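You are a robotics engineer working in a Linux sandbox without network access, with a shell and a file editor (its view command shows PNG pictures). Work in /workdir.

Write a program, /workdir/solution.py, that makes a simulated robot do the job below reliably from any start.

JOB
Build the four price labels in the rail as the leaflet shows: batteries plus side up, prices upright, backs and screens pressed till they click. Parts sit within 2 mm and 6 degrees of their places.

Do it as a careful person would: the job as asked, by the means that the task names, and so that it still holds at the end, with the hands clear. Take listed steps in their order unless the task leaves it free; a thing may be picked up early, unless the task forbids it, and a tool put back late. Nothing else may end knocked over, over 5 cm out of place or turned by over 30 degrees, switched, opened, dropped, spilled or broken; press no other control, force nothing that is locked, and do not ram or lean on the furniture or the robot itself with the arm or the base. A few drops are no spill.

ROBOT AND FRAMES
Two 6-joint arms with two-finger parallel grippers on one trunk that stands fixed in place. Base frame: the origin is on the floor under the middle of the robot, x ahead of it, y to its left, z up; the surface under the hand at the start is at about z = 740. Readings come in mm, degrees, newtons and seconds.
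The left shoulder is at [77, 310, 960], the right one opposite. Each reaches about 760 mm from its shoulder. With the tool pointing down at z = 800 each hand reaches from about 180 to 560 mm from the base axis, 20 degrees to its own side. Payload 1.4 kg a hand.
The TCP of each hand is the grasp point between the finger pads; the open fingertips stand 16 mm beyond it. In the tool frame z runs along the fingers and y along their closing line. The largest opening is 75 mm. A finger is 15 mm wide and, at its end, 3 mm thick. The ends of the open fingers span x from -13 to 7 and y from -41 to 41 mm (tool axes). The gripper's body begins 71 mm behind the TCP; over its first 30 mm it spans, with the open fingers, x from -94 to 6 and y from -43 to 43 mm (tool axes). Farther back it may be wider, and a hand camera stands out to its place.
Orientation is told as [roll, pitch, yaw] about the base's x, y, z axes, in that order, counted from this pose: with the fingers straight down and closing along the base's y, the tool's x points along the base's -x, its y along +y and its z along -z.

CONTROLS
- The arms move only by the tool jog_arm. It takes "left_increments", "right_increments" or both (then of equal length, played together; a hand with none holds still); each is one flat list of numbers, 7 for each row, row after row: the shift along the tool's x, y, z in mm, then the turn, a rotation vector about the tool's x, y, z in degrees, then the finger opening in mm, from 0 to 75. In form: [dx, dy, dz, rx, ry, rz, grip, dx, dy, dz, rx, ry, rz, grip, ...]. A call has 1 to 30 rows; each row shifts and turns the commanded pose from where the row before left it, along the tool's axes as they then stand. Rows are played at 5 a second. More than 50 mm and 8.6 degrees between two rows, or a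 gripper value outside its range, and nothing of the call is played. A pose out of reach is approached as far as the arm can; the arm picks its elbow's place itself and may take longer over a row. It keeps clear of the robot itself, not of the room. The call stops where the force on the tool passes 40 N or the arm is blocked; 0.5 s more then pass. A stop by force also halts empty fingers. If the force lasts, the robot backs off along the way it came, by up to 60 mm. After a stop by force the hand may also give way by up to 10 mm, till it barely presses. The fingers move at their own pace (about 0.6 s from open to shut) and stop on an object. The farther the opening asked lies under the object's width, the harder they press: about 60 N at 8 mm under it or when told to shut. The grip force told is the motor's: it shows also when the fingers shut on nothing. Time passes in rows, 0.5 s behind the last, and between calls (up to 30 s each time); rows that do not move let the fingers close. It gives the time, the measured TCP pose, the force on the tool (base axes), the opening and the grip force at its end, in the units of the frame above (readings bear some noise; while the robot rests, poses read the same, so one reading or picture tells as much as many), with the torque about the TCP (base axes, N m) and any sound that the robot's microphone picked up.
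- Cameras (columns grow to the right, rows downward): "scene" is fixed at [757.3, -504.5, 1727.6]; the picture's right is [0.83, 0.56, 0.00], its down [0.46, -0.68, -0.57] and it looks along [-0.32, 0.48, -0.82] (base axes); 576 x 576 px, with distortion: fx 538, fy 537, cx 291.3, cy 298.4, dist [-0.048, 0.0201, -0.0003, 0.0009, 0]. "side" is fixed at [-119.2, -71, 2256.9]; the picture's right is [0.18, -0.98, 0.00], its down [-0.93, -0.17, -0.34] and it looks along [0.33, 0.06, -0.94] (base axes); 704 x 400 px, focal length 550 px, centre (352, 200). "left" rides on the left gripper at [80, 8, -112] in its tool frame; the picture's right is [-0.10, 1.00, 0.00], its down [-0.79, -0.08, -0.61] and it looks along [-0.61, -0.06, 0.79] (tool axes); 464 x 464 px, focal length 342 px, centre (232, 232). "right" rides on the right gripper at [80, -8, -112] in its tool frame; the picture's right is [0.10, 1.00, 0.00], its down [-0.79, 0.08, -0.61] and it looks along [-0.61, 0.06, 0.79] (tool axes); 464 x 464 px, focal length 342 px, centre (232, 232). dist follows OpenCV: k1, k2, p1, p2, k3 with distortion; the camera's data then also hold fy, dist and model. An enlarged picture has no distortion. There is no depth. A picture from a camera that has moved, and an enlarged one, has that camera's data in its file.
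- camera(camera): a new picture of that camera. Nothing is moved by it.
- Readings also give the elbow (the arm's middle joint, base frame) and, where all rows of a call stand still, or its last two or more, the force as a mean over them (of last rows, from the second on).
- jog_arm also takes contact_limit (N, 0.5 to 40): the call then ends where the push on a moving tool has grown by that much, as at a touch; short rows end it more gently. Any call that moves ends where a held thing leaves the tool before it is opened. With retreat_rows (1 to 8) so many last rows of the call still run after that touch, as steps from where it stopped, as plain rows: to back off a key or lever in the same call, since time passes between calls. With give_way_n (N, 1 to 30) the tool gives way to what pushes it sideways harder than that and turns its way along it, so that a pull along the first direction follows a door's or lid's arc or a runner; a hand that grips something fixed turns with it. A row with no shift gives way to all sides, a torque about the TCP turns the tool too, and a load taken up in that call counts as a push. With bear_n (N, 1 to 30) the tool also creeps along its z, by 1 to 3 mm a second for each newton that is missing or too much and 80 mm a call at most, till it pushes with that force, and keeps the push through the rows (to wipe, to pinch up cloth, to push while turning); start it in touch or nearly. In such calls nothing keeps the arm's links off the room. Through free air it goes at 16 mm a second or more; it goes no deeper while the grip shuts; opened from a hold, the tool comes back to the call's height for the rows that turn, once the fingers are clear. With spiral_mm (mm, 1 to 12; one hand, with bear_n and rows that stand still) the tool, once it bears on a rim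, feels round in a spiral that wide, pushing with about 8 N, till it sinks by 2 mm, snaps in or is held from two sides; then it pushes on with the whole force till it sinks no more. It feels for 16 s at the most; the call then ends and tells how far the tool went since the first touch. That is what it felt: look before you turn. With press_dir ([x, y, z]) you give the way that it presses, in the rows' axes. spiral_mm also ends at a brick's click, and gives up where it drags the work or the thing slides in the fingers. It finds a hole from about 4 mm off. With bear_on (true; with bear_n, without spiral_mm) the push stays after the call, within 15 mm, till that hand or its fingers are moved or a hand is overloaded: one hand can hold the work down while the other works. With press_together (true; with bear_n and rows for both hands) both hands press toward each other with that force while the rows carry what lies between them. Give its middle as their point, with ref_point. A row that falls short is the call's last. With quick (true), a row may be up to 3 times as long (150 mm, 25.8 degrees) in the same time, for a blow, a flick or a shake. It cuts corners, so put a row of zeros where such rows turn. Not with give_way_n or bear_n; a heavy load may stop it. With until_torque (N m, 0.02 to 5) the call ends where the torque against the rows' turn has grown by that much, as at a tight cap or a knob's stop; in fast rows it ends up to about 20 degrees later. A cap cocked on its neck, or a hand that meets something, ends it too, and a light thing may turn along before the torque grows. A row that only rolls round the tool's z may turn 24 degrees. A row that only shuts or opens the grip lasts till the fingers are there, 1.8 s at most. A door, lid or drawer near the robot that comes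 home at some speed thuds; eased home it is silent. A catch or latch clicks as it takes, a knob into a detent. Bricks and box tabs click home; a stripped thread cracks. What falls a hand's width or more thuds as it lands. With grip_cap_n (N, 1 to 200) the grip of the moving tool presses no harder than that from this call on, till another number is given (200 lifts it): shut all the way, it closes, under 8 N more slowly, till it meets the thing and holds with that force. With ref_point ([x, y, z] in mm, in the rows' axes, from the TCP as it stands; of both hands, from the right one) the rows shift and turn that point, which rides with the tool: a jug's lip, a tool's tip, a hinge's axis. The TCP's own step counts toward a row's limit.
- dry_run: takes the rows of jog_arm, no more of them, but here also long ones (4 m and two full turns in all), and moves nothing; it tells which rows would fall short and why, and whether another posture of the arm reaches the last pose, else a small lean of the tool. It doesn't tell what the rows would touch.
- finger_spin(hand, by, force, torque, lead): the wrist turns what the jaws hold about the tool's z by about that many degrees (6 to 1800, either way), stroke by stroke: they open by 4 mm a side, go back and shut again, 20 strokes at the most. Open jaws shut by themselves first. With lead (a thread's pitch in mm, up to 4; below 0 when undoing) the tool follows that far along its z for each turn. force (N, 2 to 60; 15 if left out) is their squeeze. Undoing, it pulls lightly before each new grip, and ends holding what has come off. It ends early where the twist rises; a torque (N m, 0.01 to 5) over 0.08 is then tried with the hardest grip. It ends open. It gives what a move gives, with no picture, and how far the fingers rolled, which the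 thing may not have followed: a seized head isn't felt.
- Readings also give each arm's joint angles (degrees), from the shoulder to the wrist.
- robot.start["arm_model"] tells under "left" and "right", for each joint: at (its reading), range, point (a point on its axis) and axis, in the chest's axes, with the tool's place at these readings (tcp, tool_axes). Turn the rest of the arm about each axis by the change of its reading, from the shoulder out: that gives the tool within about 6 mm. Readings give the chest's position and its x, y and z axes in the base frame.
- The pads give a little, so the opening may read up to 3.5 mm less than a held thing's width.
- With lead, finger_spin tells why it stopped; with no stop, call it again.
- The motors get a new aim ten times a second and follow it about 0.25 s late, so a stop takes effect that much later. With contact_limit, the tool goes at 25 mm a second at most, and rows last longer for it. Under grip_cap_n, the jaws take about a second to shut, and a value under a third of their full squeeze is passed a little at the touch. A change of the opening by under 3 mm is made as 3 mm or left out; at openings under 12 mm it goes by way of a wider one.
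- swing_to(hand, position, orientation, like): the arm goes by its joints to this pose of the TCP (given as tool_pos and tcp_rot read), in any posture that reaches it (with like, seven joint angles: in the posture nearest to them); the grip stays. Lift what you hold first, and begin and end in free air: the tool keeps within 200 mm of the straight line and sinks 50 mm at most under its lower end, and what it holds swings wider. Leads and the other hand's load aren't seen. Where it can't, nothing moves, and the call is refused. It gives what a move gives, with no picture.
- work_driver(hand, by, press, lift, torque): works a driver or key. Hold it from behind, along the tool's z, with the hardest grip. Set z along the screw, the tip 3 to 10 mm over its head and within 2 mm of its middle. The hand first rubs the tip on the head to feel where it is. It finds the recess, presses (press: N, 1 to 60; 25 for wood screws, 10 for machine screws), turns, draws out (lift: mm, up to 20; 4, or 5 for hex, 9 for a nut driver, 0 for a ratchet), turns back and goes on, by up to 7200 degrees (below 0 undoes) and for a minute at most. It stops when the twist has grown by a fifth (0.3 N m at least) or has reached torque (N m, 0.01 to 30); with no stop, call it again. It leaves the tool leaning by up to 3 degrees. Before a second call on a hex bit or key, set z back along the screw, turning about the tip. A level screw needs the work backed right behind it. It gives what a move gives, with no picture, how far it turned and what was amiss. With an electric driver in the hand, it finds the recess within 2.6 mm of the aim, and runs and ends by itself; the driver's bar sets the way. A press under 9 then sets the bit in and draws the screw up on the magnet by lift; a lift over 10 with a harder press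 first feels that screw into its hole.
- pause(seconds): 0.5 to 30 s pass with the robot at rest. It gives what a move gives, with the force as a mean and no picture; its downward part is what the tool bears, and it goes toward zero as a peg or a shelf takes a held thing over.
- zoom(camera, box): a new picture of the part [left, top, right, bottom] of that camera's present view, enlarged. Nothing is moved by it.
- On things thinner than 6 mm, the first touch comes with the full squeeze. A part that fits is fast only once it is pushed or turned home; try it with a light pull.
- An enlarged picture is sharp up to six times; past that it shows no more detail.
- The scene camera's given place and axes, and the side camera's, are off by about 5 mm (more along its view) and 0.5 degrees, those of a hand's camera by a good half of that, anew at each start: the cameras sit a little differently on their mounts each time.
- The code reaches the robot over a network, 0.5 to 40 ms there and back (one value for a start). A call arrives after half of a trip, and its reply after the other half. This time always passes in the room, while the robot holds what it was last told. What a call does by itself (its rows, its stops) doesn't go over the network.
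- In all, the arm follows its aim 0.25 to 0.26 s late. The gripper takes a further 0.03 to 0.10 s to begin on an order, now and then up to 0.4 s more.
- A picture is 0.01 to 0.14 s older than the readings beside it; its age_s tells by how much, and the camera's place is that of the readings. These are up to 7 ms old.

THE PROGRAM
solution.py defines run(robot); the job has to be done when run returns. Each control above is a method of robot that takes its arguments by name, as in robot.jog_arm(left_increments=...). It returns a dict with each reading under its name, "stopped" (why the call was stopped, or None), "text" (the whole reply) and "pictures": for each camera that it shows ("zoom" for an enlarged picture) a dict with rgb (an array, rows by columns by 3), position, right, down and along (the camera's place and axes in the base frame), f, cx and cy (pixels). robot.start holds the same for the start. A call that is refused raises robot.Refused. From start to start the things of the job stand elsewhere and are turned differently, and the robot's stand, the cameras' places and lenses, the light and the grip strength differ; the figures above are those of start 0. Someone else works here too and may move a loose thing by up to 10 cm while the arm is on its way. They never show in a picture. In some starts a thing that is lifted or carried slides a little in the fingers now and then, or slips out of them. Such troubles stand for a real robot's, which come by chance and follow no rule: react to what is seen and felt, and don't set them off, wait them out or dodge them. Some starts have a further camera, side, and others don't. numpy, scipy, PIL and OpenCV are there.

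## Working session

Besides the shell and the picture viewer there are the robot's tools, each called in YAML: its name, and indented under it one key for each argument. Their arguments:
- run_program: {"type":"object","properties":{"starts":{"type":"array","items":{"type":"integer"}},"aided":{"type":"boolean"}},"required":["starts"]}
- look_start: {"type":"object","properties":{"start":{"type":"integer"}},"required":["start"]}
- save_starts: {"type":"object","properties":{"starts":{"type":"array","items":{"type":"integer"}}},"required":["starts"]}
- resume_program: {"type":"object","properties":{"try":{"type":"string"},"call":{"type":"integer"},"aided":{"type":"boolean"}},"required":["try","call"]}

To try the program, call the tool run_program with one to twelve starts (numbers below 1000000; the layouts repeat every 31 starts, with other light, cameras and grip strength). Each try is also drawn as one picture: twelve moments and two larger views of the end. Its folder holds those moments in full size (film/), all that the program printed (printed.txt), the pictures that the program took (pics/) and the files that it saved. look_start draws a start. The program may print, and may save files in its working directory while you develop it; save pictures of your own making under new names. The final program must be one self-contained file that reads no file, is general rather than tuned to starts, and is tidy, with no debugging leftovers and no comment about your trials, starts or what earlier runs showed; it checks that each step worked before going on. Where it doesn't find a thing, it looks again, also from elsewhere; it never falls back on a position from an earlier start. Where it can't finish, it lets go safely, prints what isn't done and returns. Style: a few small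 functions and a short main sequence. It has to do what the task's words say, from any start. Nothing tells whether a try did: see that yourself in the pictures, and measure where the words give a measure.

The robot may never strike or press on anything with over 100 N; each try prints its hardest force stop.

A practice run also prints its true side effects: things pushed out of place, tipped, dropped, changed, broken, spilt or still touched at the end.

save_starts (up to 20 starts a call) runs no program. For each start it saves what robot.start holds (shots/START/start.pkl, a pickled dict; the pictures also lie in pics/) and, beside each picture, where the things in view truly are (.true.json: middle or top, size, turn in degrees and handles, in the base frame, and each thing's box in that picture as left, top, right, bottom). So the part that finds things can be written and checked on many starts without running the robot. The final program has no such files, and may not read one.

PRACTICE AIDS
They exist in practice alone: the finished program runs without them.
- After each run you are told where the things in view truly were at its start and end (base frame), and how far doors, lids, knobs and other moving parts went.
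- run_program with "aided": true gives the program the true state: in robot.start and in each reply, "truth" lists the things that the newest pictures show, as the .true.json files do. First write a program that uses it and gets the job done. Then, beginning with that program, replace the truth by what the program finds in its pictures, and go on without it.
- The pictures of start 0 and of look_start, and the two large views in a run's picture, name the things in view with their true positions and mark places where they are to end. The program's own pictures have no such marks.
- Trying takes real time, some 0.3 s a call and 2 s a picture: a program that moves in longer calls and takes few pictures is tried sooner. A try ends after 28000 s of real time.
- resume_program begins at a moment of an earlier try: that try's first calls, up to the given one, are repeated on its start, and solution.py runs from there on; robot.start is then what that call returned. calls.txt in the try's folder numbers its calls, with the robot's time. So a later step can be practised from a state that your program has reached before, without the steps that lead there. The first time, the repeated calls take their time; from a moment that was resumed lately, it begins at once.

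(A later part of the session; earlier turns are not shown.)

run_program:
  starts: [210,211,212,213,214,215]
  aided: true

```text
start 210: the program ran to its end; ended at 794 s after 383 calls; force stops 0; side effects: none; picture: runs/070_start210/film.png
truly, at the start (base frame, mm): label rail middle [451.0, -102.0, 751.0], turned 98.0 degrees; coin battery middle [559.0, -17.0, 759.0], turned -87.0 degrees; coin battery middle [562.0, -77.0, 759.0], turned -87.0 degrees; coin battery middle [565.0, -137.0, 759.0], turned -87.0 degrees; coin battery middle [568.0, -197.0, 759.0], turned -87.0 degrees; green label back middle [534.0, 376.0, 751.0], turned -164.0 degrees; green label screen middle [258.0, -234.0, 746.0], turned 67.0 degrees; white label back middle [665.0, 223.0, 751.0], turned 15.0 degrees; white label screen middle [758.0, -382.0, 746.0], turned -2.0 degrees; red label back middle [374.0, 205.0, 751.0], turned -43.0 degrees; red label screen middle [440.0, -395.0, 746.0], turned -164.0 degrees; yellow label back middle [544.0, 194.0, 751.0], turned -158.0 degrees; yellow label screen middle [501.0, -528.0, 746.0], turned 29.0 degrees; battery board middle [563.0, -107.0, 748.0], turned -87.0 degrees
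truly, at the end (base frame, mm): label rail middle [451.0, -102.0, 751.0], turned 98.0 degrees; coin battery middle [432.0, 41.0, 774.0], turned -129.0 degrees; coin battery middle [444.0, -50.0, 774.0], turned -4.0 degrees; coin battery middle [457.0, -147.0, 774.0], turned 100.0 degrees; coin battery middle [470.0, -250.0, 774.0], turned -111.0 degrees; green label back middle [471.0, -250.0, 767.0], turned -83.0 degrees; green label screen middle [471.0, -250.0, 777.0], turned 97.0 degrees; white label back middle [457.0, -147.0, 767.0], turned -82.0 degrees; white label screen middle [457.0, -147.0, 777.0], turned 97.0 degrees; red label back middle [444.0, -50.0, 767.0], turned -83.0 degrees; red label screen middle [444.0, -50.0, 777.0], turned 97.0 degrees; yellow label back middle [432.0, 41.0, 767.0], turned 97.0 degrees; yellow label screen middle [432.0, 41.0, 777.0], turned 97.0 degrees; battery board middle [560.0, -107.0, 748.0], turned -89.0 degrees
142:review back; 305:review screen; 313:drag | 100 pictures, 804 s

start 211: the program ran to its end; ended at 821 s after 373 calls; force stops 0; side effects: none; picture: runs/070_start211/film.png
truly, at the start (base frame, mm): label rail middle [471.0, -8.0, 751.0], turned -90.0 degrees; coin battery middle [606.0, 71.0, 759.0], turned -95.0 degrees; coin battery middle [600.0, 11.0, 759.0], turned -95.0 degrees; coin battery middle [595.0, -49.0, 759.0], turned -95.0 degrees; coin battery middle [589.0, -109.0, 759.0], turned -95.0 degrees; green label back middle [547.0, 461.0, 751.0], turned 108.0 degrees; green label screen middle [516.0, -386.0, 746.0], turned 110.0 degrees; white label back middle [519.0, 299.0, 751.0], turned 73.0 degrees; white label screen middle [497.0, -489.0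, 746.0], turned -108.0 degrees; red label back middle [296.0, 444.0, 751.0], turned 63.0 degrees; red label screen middle [299.0, -67.0, 746.0], turned 98.0 degrees; yellow label back middle [724.0, 360.0, 751.0], turned 118.0 degrees; yellow label screen middle [488.0, -282.0, 746.0], turned -133.0 degrees; battery board middle [598.0, -19.0, 748.0], turned -95.0 degrees
truly, at the end (base frame, mm): label rail middle [471.0, -8.0, 751.0], turned -90.0 degrees; coin battery middle [471.0, 142.0, 774.0], turned -166.0 degrees; coin battery middle [471.0, 38.0, 774.0], turned -138.0 degrees; coin battery middle [471.0, -60.0, 774.0], turned -28.0 degrees; coin battery middle [471.0, -152.0, 774.0], turned -91.0 degrees; green label back middle [471.0, 142.0, 767.0], turned -90.0 degrees; green label screen middle [471.0, 142.0, 777.0], turned -91.0 degrees; white label back middle [471.0, 38.0, 767.0], turned -90.0 degrees; white label screen middle [471.0, 38.0, 777.0], turned -90.0 degrees; red label back middle [471.0, -60.0, 767.0], turned -90.0 degrees; red label screen middle [471.0, -60.0, 777.0], turned -91.0 degrees; yellow label back middle [471.0, -152.0, 767.0], turned 90.0 degrees; yellow label screen middle [471.0, -152.0, 777.0], turned -91.0 degrees
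40:drag; 73:review back; 124:drag | 103 pictures, 867 s

start 212: the program ran to its end; ended at 687 s after 332 calls; force stops 0; side effects: none; picture: runs/070_start212/film.png
truly, at the start (base frame, mm): label rail middle [421.0, -58.0, 751.0], turned -90.0 degrees; coin battery middle [559.0, 31.0, 759.0], turned -95.0 degrees; coin battery middle [554.0, -29.0, 759.0], turned -95.0 degrees; coin battery middle [548.0, -89.0, 759.0], turned -95.0 degrees; coin battery middle [542.0, -148.0, 759.0], turned -95.0 degrees; green label back middle [471.0, 207.0, 751.0], turned -12.0 degrees; green label screen middle [263.0, -174.0, 746.0], turned 84.0 degrees; white label back middle [451.0, 458.0, 751.0], turned 127.0 degrees; white label screen middle [522.0, -419.0, 746.0], turned 56.0 degrees; red label back middle [362.0, 209.0, 751.0], turned -70.0 degrees; red label screen middle [395.0, -397.0, 746.0], turned -8.0 degrees; yellow label back middle [468.0, 294.0, 751.0], turned 18.0 degrees; yellow label screen middle [323.0, -498.0, 746.0], turned 136.0 degrees; battery board middle [551.0, -59.0, 748.0], turned -95.0 degrees; leaflet middle [718.0, -45.0, 873.0], turned -85.0 degrees
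truly, at the end (base frame, mm): label rail middle [421.0, -58.0, 751.0], turned -90.0 degrees; coin battery middle [421.0, 92.0, 774.0], turned -138.0 degrees; coin battery middle [421.0, -12.0, 774.0], turned 0.0 degrees; coin battery middle [421.0, -110.0, 774.0], turned -140.0 degrees; coin battery middle [420.0, -202.0, 774.0], turned -116.0 degrees; green label back middle [421.0, 92.0, 767.0], turned -91.0 degrees; green label screen middle [421.0, 92.0, 777.0], turned -90.0 degrees; white label back middle [421.0, -12.0, 767.0], turned 90.0 degrees; white label screen middle [421.0, -12.0, 777.0], turned -90.0 degrees; red label back middle [421.0, -110.0, 767.0], turned -90.0 degrees; red label screen middle [421.0, -110.0, 777.0], turned -90.0 degrees; yellow label back middle [421.0, -202.0, 767.0], turned 90.0 degrees; yellow label screen middle [421.0, -202.0, 777.0], turned -90.0 degrees
125:review back | 88 pictures, 705 s

start 213: the program ran to its end; ended at 701 s after 347 calls; force stops 0; side effects: none; picture: runs/070_start213/film.png
truly, at the start (base frame, mm): label rail middle [288.0, 14.0, 751.0], turned 90.0 degrees; coin battery middle [505.0, 74.0, 759.0], turned -113.0 degrees; coin battery middle [482.0, 19.0, 759.0], turned -113.0 degrees; coin battery middle [459.0, -37.0, 759.0], turned -113.0 degrees; coin battery middle [435.0, -92.0, 759.0], turned -113.0 degrees; green label back middle [474.0, 441.0, 751.0], turned 102.0 degrees; green label screen middle [504.0, -197.0, 746.0], turned 21.0 degrees; white label back middle [507.0, 265.0, 751.0], turned 88.0 degrees; white label screen middle [229.0, -307.0, 746.0], turned -86.0 degrees; red label back middle [619.0, 325.0, 751.0], turned 128.0 degrees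; red label screen middle [634.0, -274.0, 746.0], turned -131.0 degrees; yellow label back middle [415.0, 232.0, 751.0], turned -88.0 degrees; yellow label screen middle [475.0, -420.0, 746.0], turned -33.0 degrees; battery board middle [470.0, -9.0, 748.0], turned -113.0 degrees; leaflet middle [715.0, 42.0, 873.0], turned -91.0 degrees
truly, at the end (base frame, mm): label rail middle [288.0, 14.0, 751.0], turned 90.0 degrees; coin battery middle [288.0, 159.0, 774.0], turned -80.0 degrees; coin battery middle [287.0, 66.0, 774.0], turned 99.0 degrees; coin battery middle [288.0, -32.0, 774.0], turned 45.0 degrees; coin battery middle [288.0, -136.0, 774.0], turned 44.0 degrees; green label back middle [288.0, -136.0, 767.0], turned -90.0 degrees; green label screen middle [288.0, -136.0, 777.0], turned 90.0 degrees; white label back middle [288.0, -32.0, 767.0], turned 90.0 degrees; white label screen middle [288.0, -32.0, 777.0], turned 90.0 degrees; red label back middle [288.0, 66.0, 767.0], turned 90.0 degrees; red label screen middle [288.0, 66.0, 777.0], turned 90.0 degrees; yellow label back middle [287.0, 158.0, 767.0], turned -90.0 degrees; yellow label screen middle [287.0, 158.0, 777.0], turned 89.0 degrees; battery board middle [467.0, -9.0, 748.0], turned -113.0 degrees
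53:review back; 177:WRONG white battery [  0.   0.   0. -45.   2.]; 338:review screen | 86 pictures, 707 s

start 214: the program ran to its end; ended at 774 s after 372 calls; force stops 0; side effects: none; picture: runs/070_start214/film.png
truly, at the start (base frame, mm): label rail middle [406.0, 97.0, 751.0], turned -83.0 degrees; coin battery middle [530.0, 144.0, 759.0], turned -86.0 degrees; coin battery middle [535.0, 84.0, 759.0], turned -86.0 degrees; coin battery middle [540.0, 24.0, 759.0], turned -86.0 degrees; coin battery middle [544.0, -36.0, 759.0], turned -86.0 degrees; green label back middle [238.0, 345.0, 751.0], turned 13.0 degrees; green label screen middle [246.0, -261.0, 746.0], turned -157.0 degrees; white label back middle [428.0, 356.0, 751.0], turned -3.0 degrees; white label screen middle [229.0, -74.0, 746.0], turned 145.0 degrees; red label back middle [324.0, 361.0, 751.0], turned 139.0 degrees; red label screen middle [538.0, -278.0, 746.0], turned -5.0 degrees; yellow label back middle [542.0, 421.0, 751.0], turned 178.0 degrees; yellow label screen middle [451.0, -194.0, 746.0], turned 83.0 degrees; battery board middle [537.0, 54.0, 748.0], turned -86.0 degrees; leaflet middle [696.0, 118.0, 873.0], turned -92.0 degrees
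truly, at the end (base frame, mm): label rail middle [406.0, 97.0, 751.0], turned -83.0 degrees; coin battery middle [388.0, 246.0, 774.0], turned 110.0 degrees; coin battery middle [400.0, 142.0, 774.0], turned -38.0 degrees; coin battery middle [412.0, 45.0, 774.0], turned -149.0 degrees; coin battery middle [422.0, -46.0, 774.0], turned -22.0 degrees; green label back middle [388.0, 246.0, 767.0], turned -84.0 degrees; green label screen middle [388.0, 246.0, 777.0], turned -84.0 degrees; white label back middle [400.0, 143.0, 767.0], turned -84.0 degrees; white label screen middle [400.0, 143.0, 777.0], turned -84.0 degrees; red label back middle [412.0, 45.0, 767.0], turned 96.0 degrees; red label screen middle [412.0, 45.0, 777.0], turned -84.0 degrees; yellow label back middle [422.0, -46.0, 767.0], turned 96.0 degrees; yellow label screen middle [422.0, -46.0, 777.0], turned -84.0 degrees; end cap middle [393.0, -607.0, 754.0], turned 0.0 degrees; battery board middle [537.0, 54.0, 748.0], turned -85.0 degrees
 | 91 pictures, 766 s

start 215: the program ran to its end; ended at 822 s after 386 calls; force stops 0; side effects: none; picture: runs/070_start215/film.png
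truly, at the start (base frame, mm): label rail middle [466.0, -13.0, 751.0], turned -92.0 degrees; coin battery middle [558.0, 131.0, 759.0], turned -81.0 degrees; coin battery middle [567.0, 72.0, 759.0], turned -81.0 degrees; coin battery middle [577.0, 13.0, 759.0], turned -81.0 degrees; coin battery middle [587.0, -46.0, 759.0], turned -81.0 degrees; green label back middle [635.0, 394.0, 751.0], turned 78.0 degrees; green label screen middle [348.0, -218.0, 746.0], turned -115.0 degrees; white label back middle [534.0, 332.0, 751.0], turned -4.0 degrees; white label screen middle [509.0, -258.0, 746.0], turned 1.0 degrees; red label back middle [297.0, 176.0, 751.0], turned -144.0 degrees; red label screen middle [475.0, -429.0, 746.0], turned 177.0 degrees; yellow label back middle [328.0, -4.0, 751.0], turned -74.0 degrees; yellow label screen middle [622.0, -321.0, 746.0], turned 122.0 degrees; battery board middle [572.0, 42.0, 748.0], turned -81.0 degrees
truly, at the end (base frame, mm): label rail middle [466.0, -13.0, 751.0], turned -92.0 degrees; coin battery middle [471.0, 137.0, 774.0], turned -48.0 degrees; coin battery middle [468.0, 33.0, 774.0], turned -106.0 degrees; coin battery middle [465.0, -65.0, 774.0], turned -141.0 degrees; coin battery middle [461.0, -157.0, 774.0], turned -18.0 degrees; green label back middle [471.0, 137.0, 767.0], turned -93.0 degrees; green label screen middle [471.0, 137.0, 777.0], turned -93.0 degrees; white label back middle [468.0, 33.0, 767.0], turned -92.0 degrees; white label screen middle [468.0, 33.0, 777.0], turned -92.0 degrees; red label back middle [464.0, -65.0, 767.0], turned -93.0 degrees; red label screen middle [464.0, -65.0, 777.0], turned -93.0 degrees; yellow label back middle [461.0, -157.0, 767.0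], turned -93.0 degrees; yellow label screen middle [461.0, -157.0, 777.0], turned -93.0 degrees
33:drag; 124:review back; 181:WRONG green battery [-0.1 -0.2  0.  44.   2. ] | 98 pictures, 874 s
```

```bash
cd /workdir && ./build.sh && wc -l dev/main.py && awk 'length>120' src/*.py | wc -l && cat build.sh && sed -n 1,330p dev/main.py
```

```text
1364 dev/main.py
0
#!/bin/bash
# joins the sections into dev/main.py
cd /workdir; cat src/*.py > dev/main.py
"""Build the four price labels in the rail: first the backs, then the batteries, then the screens."""
from contextlib import suppress
from functools import lru_cache
from itertools import product

import cv2
import numpy as np
from scipy.spatial import ConvexHull
from scipy.spatial.transform import Rotation


class Mishap(Exception):
    """A step did not come out as it should; the things named have to be looked for again."""

    def __init__(self, message, *lost):
        super().__init__(message)
        self.lost = lost


# ---------------------------------------------------------------- poses (4 x 4 matrices, mm)

def pose(axes=np.eye(3), place=(0, 0, 0)):
    T = np.eye(4)
    T[:3, :3], T[:3, 3] = axes, place
    return T


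def shift(x=0, y=0, z=0):
    return pose(place=(x, y, z))


def turn(axis, degrees):
    i, j = {"x": (1, 2), "y": (2, 0), "z": (0, 1)}[axis]
    T, angle = np.eye(4), np.radians(degrees)
    T[i, i] = T[j, j] = np.cos(angle)
    T[j, i], T[i, j] = np.sin(angle), -np.sin(angle)
    return T


def inv(T):
    return pose(T[:3, :3].T, -T[:3, :3].T @ T[:3, 3])


def apply(T, points):
    return points @ T[:3, :3].T + T[:3, 3]


def twist(v):
    """The pose of a shift and a rotation vector in degrees."""
    return pose(Rotation.from_rotvec(v[3:], degrees=True).as_matrix(), v[:3])


def untwist(T):
    return np.r_[T[:3, 3], Rotation.from_matrix(T[:3, :3]).as_rotvec(degrees=True)]


def heading(v):
    return np.degrees(np.arctan2(v[1], v[0]))


def apart(one, other):
    """The distance between two poses, seen from above."""
    return np.linalg.norm((one - other)[:2, 3])


def unit(v):
    return v / np.linalg.norm(v, axis=-1, keepdims=True)


def grid(*axes):
    return np.stack(np.meshgrid(*axes, indexing="ij"), -1).reshape(-1, len(axes)).astype(float)


def span(size):
    return -size / 2, size / 2


def box(length, width, low, high):
    return grid(span(length), span(width), (low, high))


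def cylinder(radius, low, high, x=0):
    return np.array([(x + radius * np.cos(a), radius * np.sin(a), z)
                     for a in np.radians(range(0, 360, 12)) for z in (low, high)])


# ---------------------------------------------------------------- models of the things

class Shape:
    """Convex solids, each given as (corners, edge radius), with sample points along their edges."""

    def __init__(self, solids, step=1.5):
        self.solids, self.corners = solids, np.vstack([corners for corners, _ in solids])
        self.planes, rows = [], []
        for index, (corners, radius) in enumerate(solids):
            hull = ConvexHull(corners)
            normals = hull.equations[:, :3]
            self.planes.append(np.unique(hull.equations.round(6), axis=0))
            for (face, corner), other in np.ndenumerate(hull.neighbors):
                one, two = normals[face], normals[other]
                if other > face and one @ two < 0.94:
                    a, b = corners[np.delete(hull.simplices[face], corner)]
                    count = max(1, int(np.linalg.norm(b - a) / step))
                    core = a - radius * (one + two) / (1 + one @ two)
                    rows += [np.r_[core + (b - a) * (k + 0.5) / count, unit(b - a), one, two, radius, index]
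                             for k in range(count)]
        self.points, self.tangents, self.one, self.two, self.radius, self.solid = np.hsplit(
            np.array(rows), (3, 6, 9, 12, 13))

    def joined(self, other, place):
        return Shape(self.solids + [(apply(place, corners), radius) for corners, radius in other.solids])

    def distance(self, points):
        return np.min([(points @ p[:, :3].T + p[:, 3]).max(1) for p in self.planes], 0)

    def hides(self, points, eye, margin, owner=-1):
        """Which of the points lie behind a solid, grown by the margin, other than their own."""
        hidden = np.zeros(len(points), bool)
        for index, planes in enumerate(self.planes):
            rate = (eye - points) @ planes[:, :3].T + 1e-9
            cross = (margin - points @ planes[:, :3].T - planes[:, 3]) / rate
            enter, leave = np.where(rate < 0, cross, 0).max(1), np.where(rate > 0, cross, 1).min(1)
            hidden |= (enter.clip(0, None) < leave.clip(None, 1)) & (owner != index)
        return hidden

    def outline(self, eye):
        """Where the edges show from this eye, and which of them face it."""
        ray, middle = unit(eye - self.points), unit(self.one + self.two)
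        one, two = (ray * self.one).sum(1), (ray * self.two).sum(1)
        rim = unit(np.cross(self.tangents, ray))
        rim *= np.sign((rim * middle).sum(1, keepdims=True))
        return self.points + self.radius * np.where((one * two < 0)[:, None], rim, middle), np.maximum(one, two) > 0.02


TABLE = 740
LABELS = {"green": (64, -150), "white": (88, -46), "red": (52, 52), "yellow": (76, 144)}  # length, place in the rail
POSTS = (-90, -30, 30, 90)  # along the battery board
POST_TOP = 16.8
TOP = {"back": 15, "battery": 5, "screen": 12}  # height of a part's upper face
WIDTH = {"back": 44, "battery": 24.5, "screen": 44}
SEAT = {"back": 16, "battery": 31, "screen": 31}  # height of its underside in the finished label
RIM = {"back": 6, "battery": 5, "screen": 6}  # height of the guides round its seat


def rail_shape():
    solids = [(box(400, 80, 0, 10), 2), (box(391.2, 57.8, 8, 16), 1.3)]
    wall = [(0.4, 16), (0.4, 20), (2.3, 22), (3.9, 22), (3.9, 16)]
    for (length, at), side in product(LABELS.values(), (1, -1)):
        solids.append((np.array([(at + x, side * (22 + d), z) for x in span(length + 8) for d, z in wall]), 0))
        solids.append((np.array([(at + side * (length / 2 + d), y, z) for y in span(45) for d, z in wall]), 0))
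    return Shape(solids, 2)


def back_shape(length):
    rib = apply(shift(length / 2 - 4.9), np.r_[box(4, 38.2, 15, 19), box(4, 34.5, 19, 21)])
    clip = np.array([(x, y, z) for y in span(7.8) for x, z in ((12.55, 18), (14, 20), (15.5, 20), (15.5, 18))])
    return Shape([(box(length + 0.1, 44.3, 0.3, 15), 1.5)] + [(apply(turn("z", a), rib), 0) for a in (0, 180)]
                 + [(apply(turn("z", a), clip), 0) for a in (-36, 0, 36, 144, 180, 216)])


def screen_shape(length):
    return Shape([(box(length, 44, 0, 12), 0.8)], 1)


def battery_shape():
    return Shape([(cylinder(12.3, 0.2, 4.9), 0.6)])


def board_shape():
    return Shape([(box(250, 36.3, 0, 7), 1.2)] + [(cylinder(8.5, 7, POST_TOP + 0.3, x), 0) for x in POSTS], 2)


def leaflet_shape():
    return Shape([(np.r_[box(420, 193, 0, 1), grid(span(420), [55], [262])], 0)], 5)


def fingers(gap, sections):
    """The corners of both fingers from sections of (z, least x, thickness)."""
    one = np.vstack([grid((x, 6.4), (gap / 2, gap / 2 + thickness), [z]) for z, x, thickness in sections])
    return [(one, 0), (one * (1, -1, 1), 0)]


FINGER = [(15.6, -4.7, 2.8), (-2, -20.2, 5.9), (-50, -55, 34)]


@lru_cache(None)
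def hand_shape(gap):
    body, camera = grid((-90, 6), (-68, 68), (-96, -66)), grid((74, 102), (-16, 16), (-134, -106))
    return Shape(fingers(gap, FINGER[:2]) + fingers(gap, FINGER[1:]) + [(body, 0), (camera, 0)], 12)


class Thing:
    """Something on the table; its pose is that of the middle of its underside."""

    def __init__(self, kind, shape, colour=None):
        self.kind, self.shape, self.colour = kind, shape, colour
        self.face = None  # how its upper face looked in the fingers
        self.put(None)

    def put(self, place, base=None):
        """Note its pose, None if that is not known, and the thing that it lies on, None for the table."""
        self.base, self.place = base, inv(base.pose) @ place if base else place

    @property
    def pose(self):
        if self.base is None:
            return self.place
        return None if self.base.pose is None else self.base.pose @ self.place

    @property
    def printed(self):
        """Whether it is a screen whose print has been noted; the print then tells its pose better than its edges."""
        return self.kind == "screen" and self.face is not None

    def __str__(self):
        return f"{self.colour} label's {self.kind}" if self.kind in TOP else self.kind


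# ---------------------------------------------------------------- fitting models to pictures

ACROSS = np.array([[0, 1], [-1, 0]])  # turns a direction in a picture by a right angle


def bell(x, width):
    return np.exp(-0.5 * (x / width) ** 2)


def clarity(contrast):
    return contrast ** 2 / (contrast ** 2 + 0.03 ** 2)


def nudged(place, pivot, change):
    return place @ shift(*pivot) @ twist(change) @ shift(*-pivot)


def sample(image, pixels):
    pixels = pixels.astype(np.float32)
    return cv2.remap(image, pixels[..., 0], pixels[..., 1], cv2.INTER_LINEAR, borderMode=cv2.BORDER_REPLICATE)


def camera_pose(picture):
    axes = Rotation.from_matrix(np.c_[picture["right"], picture["down"], picture["along"]])
    return pose(axes.as_matrix(), picture["position"])


class View:
    """A picture with its camera's pose and what stands in its way, as (shape, pose, margin)."""

    def __init__(self, picture, camera, blockers):
        self.rgb, self.focal, self.camera, self.blockers = picture["rgb"], picture["f"], camera, blockers
        self.centre = np.array([picture["cx"], picture["cy"]]) - 0.5
        self.soft = cv2.GaussianBlur(np.sqrt(self.rgb.astype(np.float32) / 255), (0, 0), 0.8)

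    def pixels(self, points):
        seen = apply(inv(self.camera), points)
        return seen[..., :2] / np.maximum(seen[..., 2:], 1) * self.focal + self.centre

    def colours(self, points):
        return sample(self.rgb, self.pixels(points).reshape(len(points), -1, 2)).reshape(points.shape).astype(float)

    def window(self, points):
        """The square part of the picture round these points."""
        pixels, size = self.pixels(points), np.array(self.rgb.shape[1::-1])
        side = np.clip(np.ptp(pixels, axis=0).max(), size.max() / 6, size.min())
        corner = np.clip((pixels.min(0) + pixels.max(0) - side) / 2, 0, size - side)
        return [int(value) for value in (*corner, *(corner + side))]

    def scale(self, point):
        return self.focal / np.linalg.norm(point - self.camera[:3, 3])

    def shows(self, points, but=None):
        pixels = self.pixels(points)
        shown = ((pixels > 2) & (pixels < np.array(self.rgb.shape[1::-1]) - 3)).all(-1)
        for shape, place, margin in self.blockers:
            if shape is not but:
                local = inv(place)
                shown[shown] = ~shape.hides(apply(local, points[shown]), apply(local, self.camera[:3, 3]), margin)
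        return shown

    def edges(self, shape, place):
        """The visible edge points of a shape and their directions, in its own frame."""
        eye = apply(inv(place), self.camera[:3, 3])
        points, shown = shape.outline(eye)
        shown[shown] = self.shows(apply(place, points[shown]), shape)
        shown[shown] = ~shape.hides(points[shown], eye, -0.15, shape.solid[shown, 0])
        return points[shown], shape.tangents[shown]

    def project(self, place, points, tangents):
        """The pixels of edge points, their directions and their shares of the edges' length in the picture."""
        pixels = self.pixels(apply(place, points))
        along = self.pixels(apply(place, points + 0.1 * tangents)) - pixels + 1e-9
        lengths = np.linalg.norm(along, axis=1)
        return pixels, unit(along), lengths / lengths.sum()

    def spaced_edges(self, shape, place):
        """As edges, but 250 of them that lie evenly spaced in the picture."""
        points, tangents = self.edges(shape, place)
        if len(points) < 12:
            return points[:0], tangents[:0]
        chosen = np.searchsorted(self.project(place, points, tangents)[2].cumsum(), np.linspace(0.002, 0.998, 250))
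        return points[chosen], tangents[chosen]

    def crossings(self, pixels, along, reach):
        """Step by step on a line across each pixel: how far off the edge there lies, and its contrast."""
        steps, across = np.arange(-reach - 2, reach + 3), along @ ACROSS
        profile = sum(sample(self.soft, (pixels + k * along)[:, None] + steps[:, None] * across[:, None])
                      for k in (-3, -1.5, 0, 1.5, 3)) / 5
        slope = np.linalg.norm(profile[:, 2:] - profile[:, :-2], axis=2)
        a, b, c = slope[:, :-2], slope[:, 1:-1], slope[:, 2:]
        peak = (b >= a) * (b > c)
        return steps[2:-2] + peak * 0.5 * (a - c) / np.minimum(a - 2 * b + c, -1e-6), peak * b

    def slopes(self, place, pivot, points, along):
        """By how many pixels the edges move sideways for each mm along and each degree about the pivot's axes."""
        moved = self.pixels(np.array([apply(nudged(place, pivot, e), points) for e in np.eye(7, 6) * 1e-3]))
        return ((moved[:6] - moved[6]) * (along @ ACROSS)).sum(2) / 1e-3


def refine(view, shape, guess, doubt, reaches=(3, 2, 1.4, 1, 0.7, 0.5, 0.5)):
    """Pull a shape's edges onto the picture's; gives its pose and the share of the edges that match."""
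    prior, change, place, pivot = np.diag(1 / np.square(doubt)), np.zeros(6), guess, None
    for number, reach in enumerate(reaches):
        if number % 2 == 0:
            points, tangents = view.edges(shape, place)
        if len(points) < 12:
            return guess, 0
        pivot = points.mean(0) if pivot is None else pivot
        reach = max(1.3, reach * view.scale(apply(guess, pivot)))
        pixels, along, share = view.project(place, points, tangents)
        offsets, contrast = view.crossings(pixels, along, int(2 * reach) + 1)
```

```bash
cd /workdir && sed -n 330,700p dev/main.py
```

```text
        offsets, contrast = view.crossings(pixels, along, int(2 * reach) + 1)
        nearest = np.arange(len(points)), (contrast / (contrast + 0.04) * bell(offsets, reach)).argmax(1)
        offset, weight = offsets[nearest], clarity(contrast[nearest]) * share * len(share)
        slopes, step = view.slopes(place, pivot, points, along), np.zeros(6)
        for _ in range(4):
            trust = weight / (1 + ((offset - step @ slopes) / (0.6 * reach)) ** 2) ** 2 / (1.5 * reach) ** 2
            step = np.linalg.solve(slopes * trust @ slopes.T + prior, slopes @ (trust * offset) - prior @ change)
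        change += step
        place = nudged(guess, pivot, change)
    return place, np.mean(weight * bell(offset - step @ slopes, 0.6 * reach))


def search(view, shape, guess, reach, turns, step, keep=5):
    """The likeliest poses of a shape when it is slid in its own plane and turned by each of the turns."""
    points, tangents = view.spaced_edges(shape, guess)
    if len(points) == 0:
        return []
    pivot = shift(*points.mean(0))
    gx, gy = cv2.Sobel(view.soft, -1, 1, 0) / 4, cv2.Sobel(view.soft, -1, 0, 1) / 4
    grain = np.stack([(gy * gy - gx * gx).sum(2), -2 * (gx * gy).sum(2)], -1)
    grain /= (gx * gx + gy * gy).sum(2, keepdims=True) + 0.04 ** 2
    grain = cv2.GaussianBlur(grain, (0, 0), max(0.7, 0.6 * step * view.scale((guess @ pivot)[:3, 3])))
    steps = np.arange(-reach, reach + step / 2, step)
    slides, found = grid(steps, steps, [0]), []
    for turned in turns:
        place = guess @ pivot @ turned @ inv(pivot)
        dx, dy = view.project(place, points, tangents)[1].T
        pixels = view.pixels(apply(place, points) + (slides @ place[:3, :3].T)[:, None])
        score = (sample(grain, pixels) * np.c_[dx * dx - dy * dy, 2 * dx * dy]).sum((1, 2)).reshape(len(steps), -1)
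        peaks = np.flatnonzero(score == cv2.dilate(score, np.ones((3, 3))))
        found += [(score.flat[k], place @ shift(*slides[k])) for k in peaks]
    return [place for _, place in sorted(found, key=lambda item: -item[0])[:keep]]


def yaws(most, step=2.5):
    return [turn("z", a) for a in np.arange(-most, most + step / 2, step)]


LOOSE = (8, 8, 8, 4, 4, 4)  # doubts about a pose: mm along and degrees about its axes
FLAT = (10, 10, 3, 0.1, 0.1, 4)
CLOSE = (1.4, 1, 0.7, 0.5, 0.5)  # how far to look for edges, round by round, when a pose is nearly known


def fit(view, shape, guess, reach=0, turns=(np.eye(4),), doubt=LOOSE, step=1.2):
    starts = search(view, shape, guess, reach, turns, step) if reach else [guess]
    return best([(guess, 0)] + [refine(view, shape, start, doubt) for start in starts])


def best(fits):
    return max(fits, key=lambda result: result[1])


def refit(view, shape, place, doubt, reach=60):
    """Fit once more from hundreds of poses round about, in case a first fit has caught neighbouring edges."""
    points, tangents = view.spaced_edges(shape, place)
    if len(points) == 0:
        return place, 0
    pivot, rows, prior = points.mean(0), np.arange(len(points)), np.diag(1 / np.square(doubt))
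    pixels, along, _ = view.project(place, points, tangents)
    (offsets, contrast), slopes = view.crossings(pixels, along, reach), view.slopes(place, pivot, points, along)
    spread = np.linalg.inv(slopes @ slopes.T / len(points) / (6 * view.scale(apply(place, pivot))) ** 2 + 2 * prior)
    changes = np.random.default_rng(0).multivariate_normal(np.zeros(6), spread, 300)
    for blur in (8, 6, 4, 3, 2, 1.5, 1):
        pulls = clarity(contrast)[:, None] * bell(offsets[:, None] - np.arange(-reach, reach + 1)[:, None], blur)
        strongest, strength = pulls.argmax(2), pulls.max(2) / blur ** 2
        for _ in range(3):
            at = rows, np.rint(changes @ slopes).clip(-reach, reach).astype(int) + reach
            weighted, aims = strength[at][:, None] * slopes, offsets[rows, strongest[at]]
            changes = np.linalg.solve(weighted @ slopes.T + prior, weighted @ aims[..., None])[..., 0]
    distinct = []
    for change in changes[np.argsort(-strength[at].sum(1))]:
        if len(distinct) < 5 and all(np.std((change - other) @ slopes) > 1 for other in distinct):
            distinct.append(change)
    return best(refine(view, shape, nudged(place, pivot, change), doubt, (1, 0.7, 0.5, 0.5)) for change in distinct)


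def follow(view, shape, guess, reach, doubt):
    """The best fit within about this reach of a guess; one that lies farther along has to be clearly better."""
    found = fit(view, shape, guess, reach, yaws(10 * (reach > 20 and doubt[5] > 1)), doubt)
    fits = refine(view, shape, guess, doubt, CLOSE), found, refit(view, shape, found[0], doubt)
    return max(fits, key=lambda result: result[1] + 0.15 * bell((inv(guess) @ result[0])[0, 3], reach))


# ---------------------------------------------------------------- recognising things

PAINTS = {"green": (-0.65, 0.8), "red": (1, 0.17), "yellow": (0.19, 1.2), "wood": (0.16, 0.26)}  # log of r/g and g/b
CELL, GRAIN = 3, 0.4  # mm between the samples of the table, and of a part's face
LIKENESS = 0.75  # two views of one print are more alike than this
FIELD = np.dstack(np.meshgrid(range(150, 850, CELL), range(-640, 660, CELL), [TABLE + 10])).astype(float)


def patches(view):
    """The patches of each paint on the table, as (paint, pose, length, width)."""
    shown = view.shows(FIELD)
    if not shown.any():
        return []
    logs = np.log(view.colours(FIELD) + 6)
    logs = (logs - np.median(logs[shown], 0)) * shown[..., None]
    tint, light = -np.diff(logs), np.clip(128 + 60 * logs.mean(2), 0, 255).astype(np.uint8)
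    strength, found = np.linalg.norm(tint, axis=2), []
    masks = {name: (tint @ unit(np.array(paint)) > 0.975 * strength) & (strength > (0.18 if name == "wood" else 0.25))
             for name, paint in PAINTS.items()}
    masks["white"] = (light > cv2.medianBlur(light, 51) + 15.0) & (strength < 0.12)
    for name, mask in masks.items():
        mask = cv2.morphologyEx(mask.astype(np.uint8), cv2.MORPH_CLOSE, np.ones((3, 3)))
        for contour in cv2.findContours(mask, cv2.RETR_EXTERNAL, cv2.CHAIN_APPROX_SIMPLE)[0]:
            middle, (a, b), angle = cv2.minAreaRect(FIELD[contour[:, 0, 1], contour[:, 0, 0], :2].astype(np.float32))
            found.append((name, shift(*middle, TABLE) @ turn("z", angle + 90 * (a < b)), max(a, b), min(a, b)))
    return found


def could_be(thing, paint, length, width):
    """Whether a patch has the paint and about the size of a thing."""
    if thing.kind == "battery":
        return paint == "white" and 12 < width and length < 42
    if thing.kind == "board":
        return paint == "wood" and 150 < length < 300 and 20 < width < 80
    if thing.kind in TOP:
        return paint == thing.colour and 40 < length < 130 and 30 < width < 100
    return thing.kind == "rail" and paint is None


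def sweep(view, shape, x, headings):
    """The best fit of a large thing anywhere in front of the robot."""
    return best(fit(view, shape, shift(x, 0, TABLE) @ turn("z", a), 190, yaws(15, 3), FLAT, 5) for a in headings)


def rim_paint(view, part, place):
    """The colour of a back's or screen's upper face along its long sides."""
    points = grid(np.linspace(-0.3, 0.3, 15) * LABELS[part.colour][0], span(38.5), [TOP[part.kind]])
    tint = -np.diff(np.log(np.median(view.colours(apply(place, points)), 0) + 6))
    return min(LABELS, key=lambda name: np.linalg.norm(tint - np.array(PAINTS.get(name, (0, 0))) / 2))


def lettering(view, place):
    """How dark a screen's price is on its paper, and how much more the print looks upright than upside down."""
    rows = np.arange(-16, 16.1, 0.5)
    grey = view.colours(apply(place, grid(range(-11, 12), rows, [TOP["screen"]]))).mean(1).reshape(-1, len(rows))
    ink = 1 - grey.mean(0) / np.percentile(grey, 90)
    lines = sum(1.0 * (low <= rows) * (rows <= high) for low, high in ((-14.5, -10.5), (-7.5, 5.5), (7.5, 15)))
    return ink[np.abs(rows) < 5].mean(), ink @ (lines - lines[::-1]) / np.abs(lines - lines[::-1]).sum()


def plus_sign(view, place):
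    """How much darker a battery's upper face is near its middle than round it."""
    points = grid(np.arange(-9, 9, 0.3), np.arange(-9, 9, 0.3), [TOP["battery"]])
    grey, radius = view.colours(apply(place, points)).sum(1), np.hypot(*points[:, :2].T)
    return 1 - np.percentile(grey[radius < 4], 10) / np.median(grey[(6 < radius) & (radius < 9)])


def face(view, part, place, margin=0):
    """The fine pattern on a part's upper face and a margin round it, as a picture of unit norm."""
    x, y = (GRAIN * np.arange(-count, count + 1) for count in (0.7 * part.shape.corners.max(0)[:2] + margin) // GRAIN)
    grey = view.colours(apply(place, grid(x, y, [TOP[part.kind]]).reshape(len(x), -1, 3))).sum(2)
    pattern = cv2.GaussianBlur(grey, (0, 0), 1) - cv2.GaussianBlur(grey, (0, 0), 4)
    return (pattern / (np.linalg.norm(pattern) + 1e-9)).astype(np.float32)


def trace(view, part, guess, reach, turns, doubt):
    """The pose near a guess at which a part shows the face that was noted for it, and how alike the two are."""
    top, found = np.array([0, 0, TOP[part.kind]]), []
    for turned in turns:
        start = guess @ shift(*top) @ turned @ shift(*-top)
        score = cv2.matchTemplate(face(view, part, start, reach), part.face, cv2.TM_CCOEFF_NORMED)
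        cells = np.unravel_index(score.argmax(), score.shape) - np.array(score.shape) // 2
        found.append((start @ shift(*GRAIN * cells), score.max()))
    start, change, prior = best(found)[0], np.zeros(6), np.diag(0.01 ** 2 / np.square(doubt))
    probes = np.diag([0.2, 0.2, 1, 1, 1, 1])
    probes[2, :3] = unit(top - apply(inv(start), view.camera[:3, 3]))  # along the line of sight, where little shows
    for _ in range(8):
        faces = np.array([face(view, part, nudged(start, top, change + e)).ravel() for e in (*probes, *-probes, 0)])
        slopes, miss = np.linalg.solve(probes, faces[:6] - faces[6:12]) / 2, part.face.ravel() - faces[12]
        change += np.linalg.solve(slopes @ slopes.T + prior, slopes @ miss - prior @ change)
    return nudged(start, top, change), np.vdot(faces[12], part.face)


def resembles(view, part, place):
    """Whether there is at this pose what the part has on top: a plus sign, or its colour and a screen's print."""
    if part.kind == "battery":
        return plus_sign(view, place) > 0.15
    lettered = abs(lettering(view, place)[1]) > 0.06
    return rim_paint(view, part, place) == part.colour and (lettered or part.kind == "back")


def measure(view, part, guess, reach, turns, doubt):
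    """A part's pose near a guess, by a screen's print once that is noted, else by the edges; None if not there."""
    if part.printed:
        place, likeness = trace(view, part, guess, reach, turns, doubt)
        return place if likeness > LIKENESS else None
    place, match = fit(view, part.shape, guess, reach, turns, doubt)
    return place if match > 0.45 and resembles(view, part, place) else None


def recognise(view, thing, guess, doubt):
    """The pose of a thing near a guess, face up and the right way round; None if it is not there."""
    if thing.kind == "rail":
        fits = [fit(view, thing.shape, guess @ turn("z", a), 15, yaws(2.5), doubt, 2) for a in (0, 180)]
        (_, other), (place, match) = sorted(fits, key=lambda result: result[1])
        return place if match > max(0.42, other + 0.05) else None
    if thing.kind == "board":
        place, match = fit(view, thing.shape, guess, 30, yaws(5), doubt, 2)
        return place @ turn("z", 180 * (place[1, 0] > 0)) if match > 0.5 else None
    if thing.kind == "battery":
        place, match = fit(view, thing.shape, guess, 16, doubt=doubt)
        return place if match > 0.55 and resembles(view, thing, place) else None
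    place, match = fit(view, thing.shape, guess, 16, yaws(90, 5), doubt, 2)
    dark, upright = lettering(view, place)
    if match > 0.55 and resembles(view, thing, place) and (dark > 0.28) == (thing.kind == "screen"):
        return place @ turn("z", 180 * (thing.kind == "screen" and upright < 0))
    return None


class Camera:
    """A camera that stands apart from the hands."""
    doubt = FLAT

    def __init__(self, robot, name):
        self.robot, self.name = robot, name

    def look(self, things=(), window=None):
        """A view through the camera, or through a window of its picture."""
        reply = self.robot.zoom(camera=self.name, box=window) if window else self.robot.camera(camera=self.name)
        picture, = reply["pictures"].values()
        blockers = [(thing.shape, thing.pose, 0.5) for thing in things if thing.pose is not None]
        return View(picture, camera_pose(picture), blockers)


# ---------------------------------------------------------------- the arms

DOWN = turn("y", 180)  # the tool pointing down
SHOULDERS = {"left": (60, 300, 960), "right": (60, -300, 960)}
# The joints: base, shoulder, elbow, wrist pitch, wrist roll and spin, each with its place and axis.
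LINKS = [((0, 0, 0), "z"), ((20, 0, 0), "y"), ((0, 0, 264), "y"),
         ((-60, 0, 245), "y"), ((0, 0, 74), "x"), ((0, 0, 0), "z")]
FLANGE = shift(44, 0, 166.3)
LIMITS = np.array([(-120, -80, 40, -82, -82, -110), (120, 110, 165, 82, 82, 110)])
WRIST = grid((-105, -35, 33), (-32, 32), (-32, 32, 70))[[0, 1, 3, 4, *range(6, 18)]]  # in the frame of the roll joint
# What an arm has to keep clear of: the robot's deck, both shoulders and the other hand at its home.
ROBOT = {hand: Shape([(grid((-200, 163), (-430, 430), (TABLE, 875)), 0),
                      *((grid((0, 125), (y - 40, y + 40), (TABLE, 1070)), 0) for y in (300, -300)),
                      (grid((110, 365), (-side * 245, -side * 420), (945, 1300)), 0)], 500)
         for hand, side in (("left", 1), ("right", -1))}
STIFFNESS = np.array([24.4, 24.4, 24.4, 3.05, 3.05, 3.05])  # N mm of work for each degree, per degree of lead
FRICTION = np.array([0.3, 1.3, 0.7, 0.9, 0.65, 0.8])  # degrees by which a turning joint trails its aim
RISE = 20  # how far over a pose an approach to it begins
SIDESTEP = np.array([0.6, 0, 1.5, -1.5, 1.3, -1.3])  # keeps every joint turning during an approach


def frames(hand, joints):
    chain = [shift(*SHOULDERS[hand])]
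    for (place, axis), angle in zip(LINKS, joints):
        chain.append(chain[-1] @ shift(*place) @ turn(axis, angle))
    return chain[1:] + [chain[-1] @ FLANGE]


def forward(hand, joints):
    return frames(hand, joints)[-1]


def inverse(hand, tool):
    wrist = (tool @ inv(FLANGE))[:3, 3] - SHOULDERS[hand]
    base = heading(wrist)
    pitch, roll, spin = Rotation.from_matrix((turn("z", -base) @ tool)[:3, :3]).as_euler("YXZ", degrees=True)
    out, up = np.hypot(*wrist[:2]) - 20 - 74 * np.sin(np.radians(pitch)), wrist[2] - 74 * np.cos(np.radians(pitch))
    upper, fore = 264, np.hypot(60, 245)
    bend = np.arccos(np.clip((out ** 2 + up ** 2 - upper ** 2 - fore ** 2) / (2 * upper * fore), -1, 1))
    shoulder = heading((up, out)) - heading((upper + fore * np.cos(bend), fore * np.sin(bend)))
    elbow = np.degrees(bend) + heading((245, 60))
    return np.array([base, shoulder, elbow, pitch % 360 - shoulder - elbow, roll, spin])


def jacobian(hand, joints, point):
    """The motion of a point on the tool (mm and degrees) for a degree of each joint."""
    axes = [(T[:3, "xyz".index(axis)], T[:3, 3]) for T, (_, axis) in zip(frames(hand, joints), LINKS)]
    return np.array([np.r_[np.radians(np.cross(axis, point - origin)), axis] for axis, origin in axes]).T


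def hull(hand, tool, gap):
    """Points all over the hand and the wrist."""
    return np.r_[apply(tool, hand_shape(round(gap)).points), apply(frames(hand, inverse(hand, tool))[4], WRIST)]


def error_spread(hand):
    """The covariance of an arm's errors: the joints' offsets, and a shift that undoes them straight ahead of it."""
    ahead = shift(400, SHOULDERS[hand][1], 800) @ DOWN
    causes = np.diag([0.7, 0.7, 0.7, 4, 2, 4, 6, 6, 4])
    causes[6:, :6] = -jacobian(hand, inverse(hand, ahead), ahead[:3, 3])[:3] @ causes[:6, :6]
    return causes @ causes.T


class Arm(Camera):
    """One arm with its camera, driven in joint angles so that the joints' friction and give can be made up for."""
    doubt = (10, 10, 20, 4, 4, 4)

    def __init__(self, robot, hand):
        super().__init__(robot, hand)
        self.hand, self.gap, self.clicks = hand, 75, 0
        self.held = None  # the pose of the part in the fingers
        self.error, self.sightings = np.zeros(9), []  # what the joints' and the tool's readings lack, and the evidence
        self.trail = np.zeros(6)  # how far the aim leads the joints
        self.sag = np.zeros(6)  # the part of that lead which is not friction
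        self.note(robot.start)
        self.aim, self.goal, self.adrift, self.fault = self.read, self.joints, True, None
        self.mount = inv(self.read) @ camera_pose(robot.start["pictures"][hand])

    def note(self, reply):
        self.reply, self.opening = reply, reply[self.hand + "_finger_gap"]
        axes = Rotation.from_euler("xyz", reply[self.hand + "_tcp_rot"], degrees=True).as_matrix()
        self.read = pose(axes, reply[self.hand + "_tool_pos"]) @ DOWN
        self.joints = inverse(self.hand, self.read)
        sounds = reply.get("text", "").partition("heard:")[2]
        self.clicks += sounds.count("snap") - sounds.count("pop")

    def tool_at(self, joints):
        return shift(*self.error[6:]) @ forward(self.hand, joints + self.error[:6])

    def joints_for(self, tool):
        return inverse(self.hand, shift(*-self.error[6:]) @ tool) - self.error[:6]

    @property
    def pose(self):
        return self.tool_at(self.joints)

    def leeway(self, tool):
        """By how many degrees the joints stay within their limits, or by how many mm the hand stays off the robot."""
        joints = self.joints_for(tool)
        spare = min((joints - LIMITS[0]).min(), (LIMITS[1] - joints).min())
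        if spare < -10:
            return spare
        return min(spare, ROBOT[self.hand].distance(hull(self.hand, forward(self.hand, joints), 60)).min())

    def swing(self, tool):
        """Let the robot find its own way to a pose, after which the aim is known."""
        joints = self.joints_for(tool)
        aim, sign = forward(self.hand, joints), np.sign(SHOULDERS[self.hand][1])
        like = [-sign * joints[0], joints[1], 0, joints[2], joints[3], 90 - sign * joints[4], -sign * joints[5]]
        angles = Rotation.from_matrix((aim @ DOWN)[:3, :3]).as_euler("xyz", degrees=True)
        try:
            self.note(self.robot.swing_to(hand=self.hand, position=aim[:3, 3].tolist(), orientation=angles.tolist(),
                                          like=[float(a) for a in like]))
        except self.robot.Refused:
            return self.move(tool)
        self.adrift = bool(self.reply["stopped"])
        self.aim, self.goal = (self.read, self.joints) if self.adrift else (aim, joints)

    def jog(self, rows, **options):
        try:
            self.note(self.robot.jog_arm(**{self.hand + "_increments": rows}, **options))
            self.fault = self.reply["stopped"] or "out of reach" in self.reply["text"] and "fell short"
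        except self.robot.Refused as refusal:
            self.fault = f"would not move: {refusal}"
        if self.fault or options:
            self.aim, self.goal, self.adrift = self.read, self.joints, True

    def play(self, aims):
        """Send the joints' aims as rows."""
        rows = []
        for joints in aims:
            target = forward(self.hand, joints)
            way = untwist(inv(self.aim) @ target)
            count = int(max(np.linalg.norm(way[:3]) / 48, np.linalg.norm(way[3:]) / 8.3)) + 1
            for left in range(count, 0, -1):
                step = untwist(inv(self.aim) @ target) / left
                self.aim = self.aim @ twist(step)
                rows += [*step.tolist(), float(self.gap)]
        for first in range(0, len(rows), 210):
            self.jog(rows[first:first + 210])
            if self.fault:
                raise Mishap(f"the {self.hand} arm {self.fault}")

    def lead(self, path):
```

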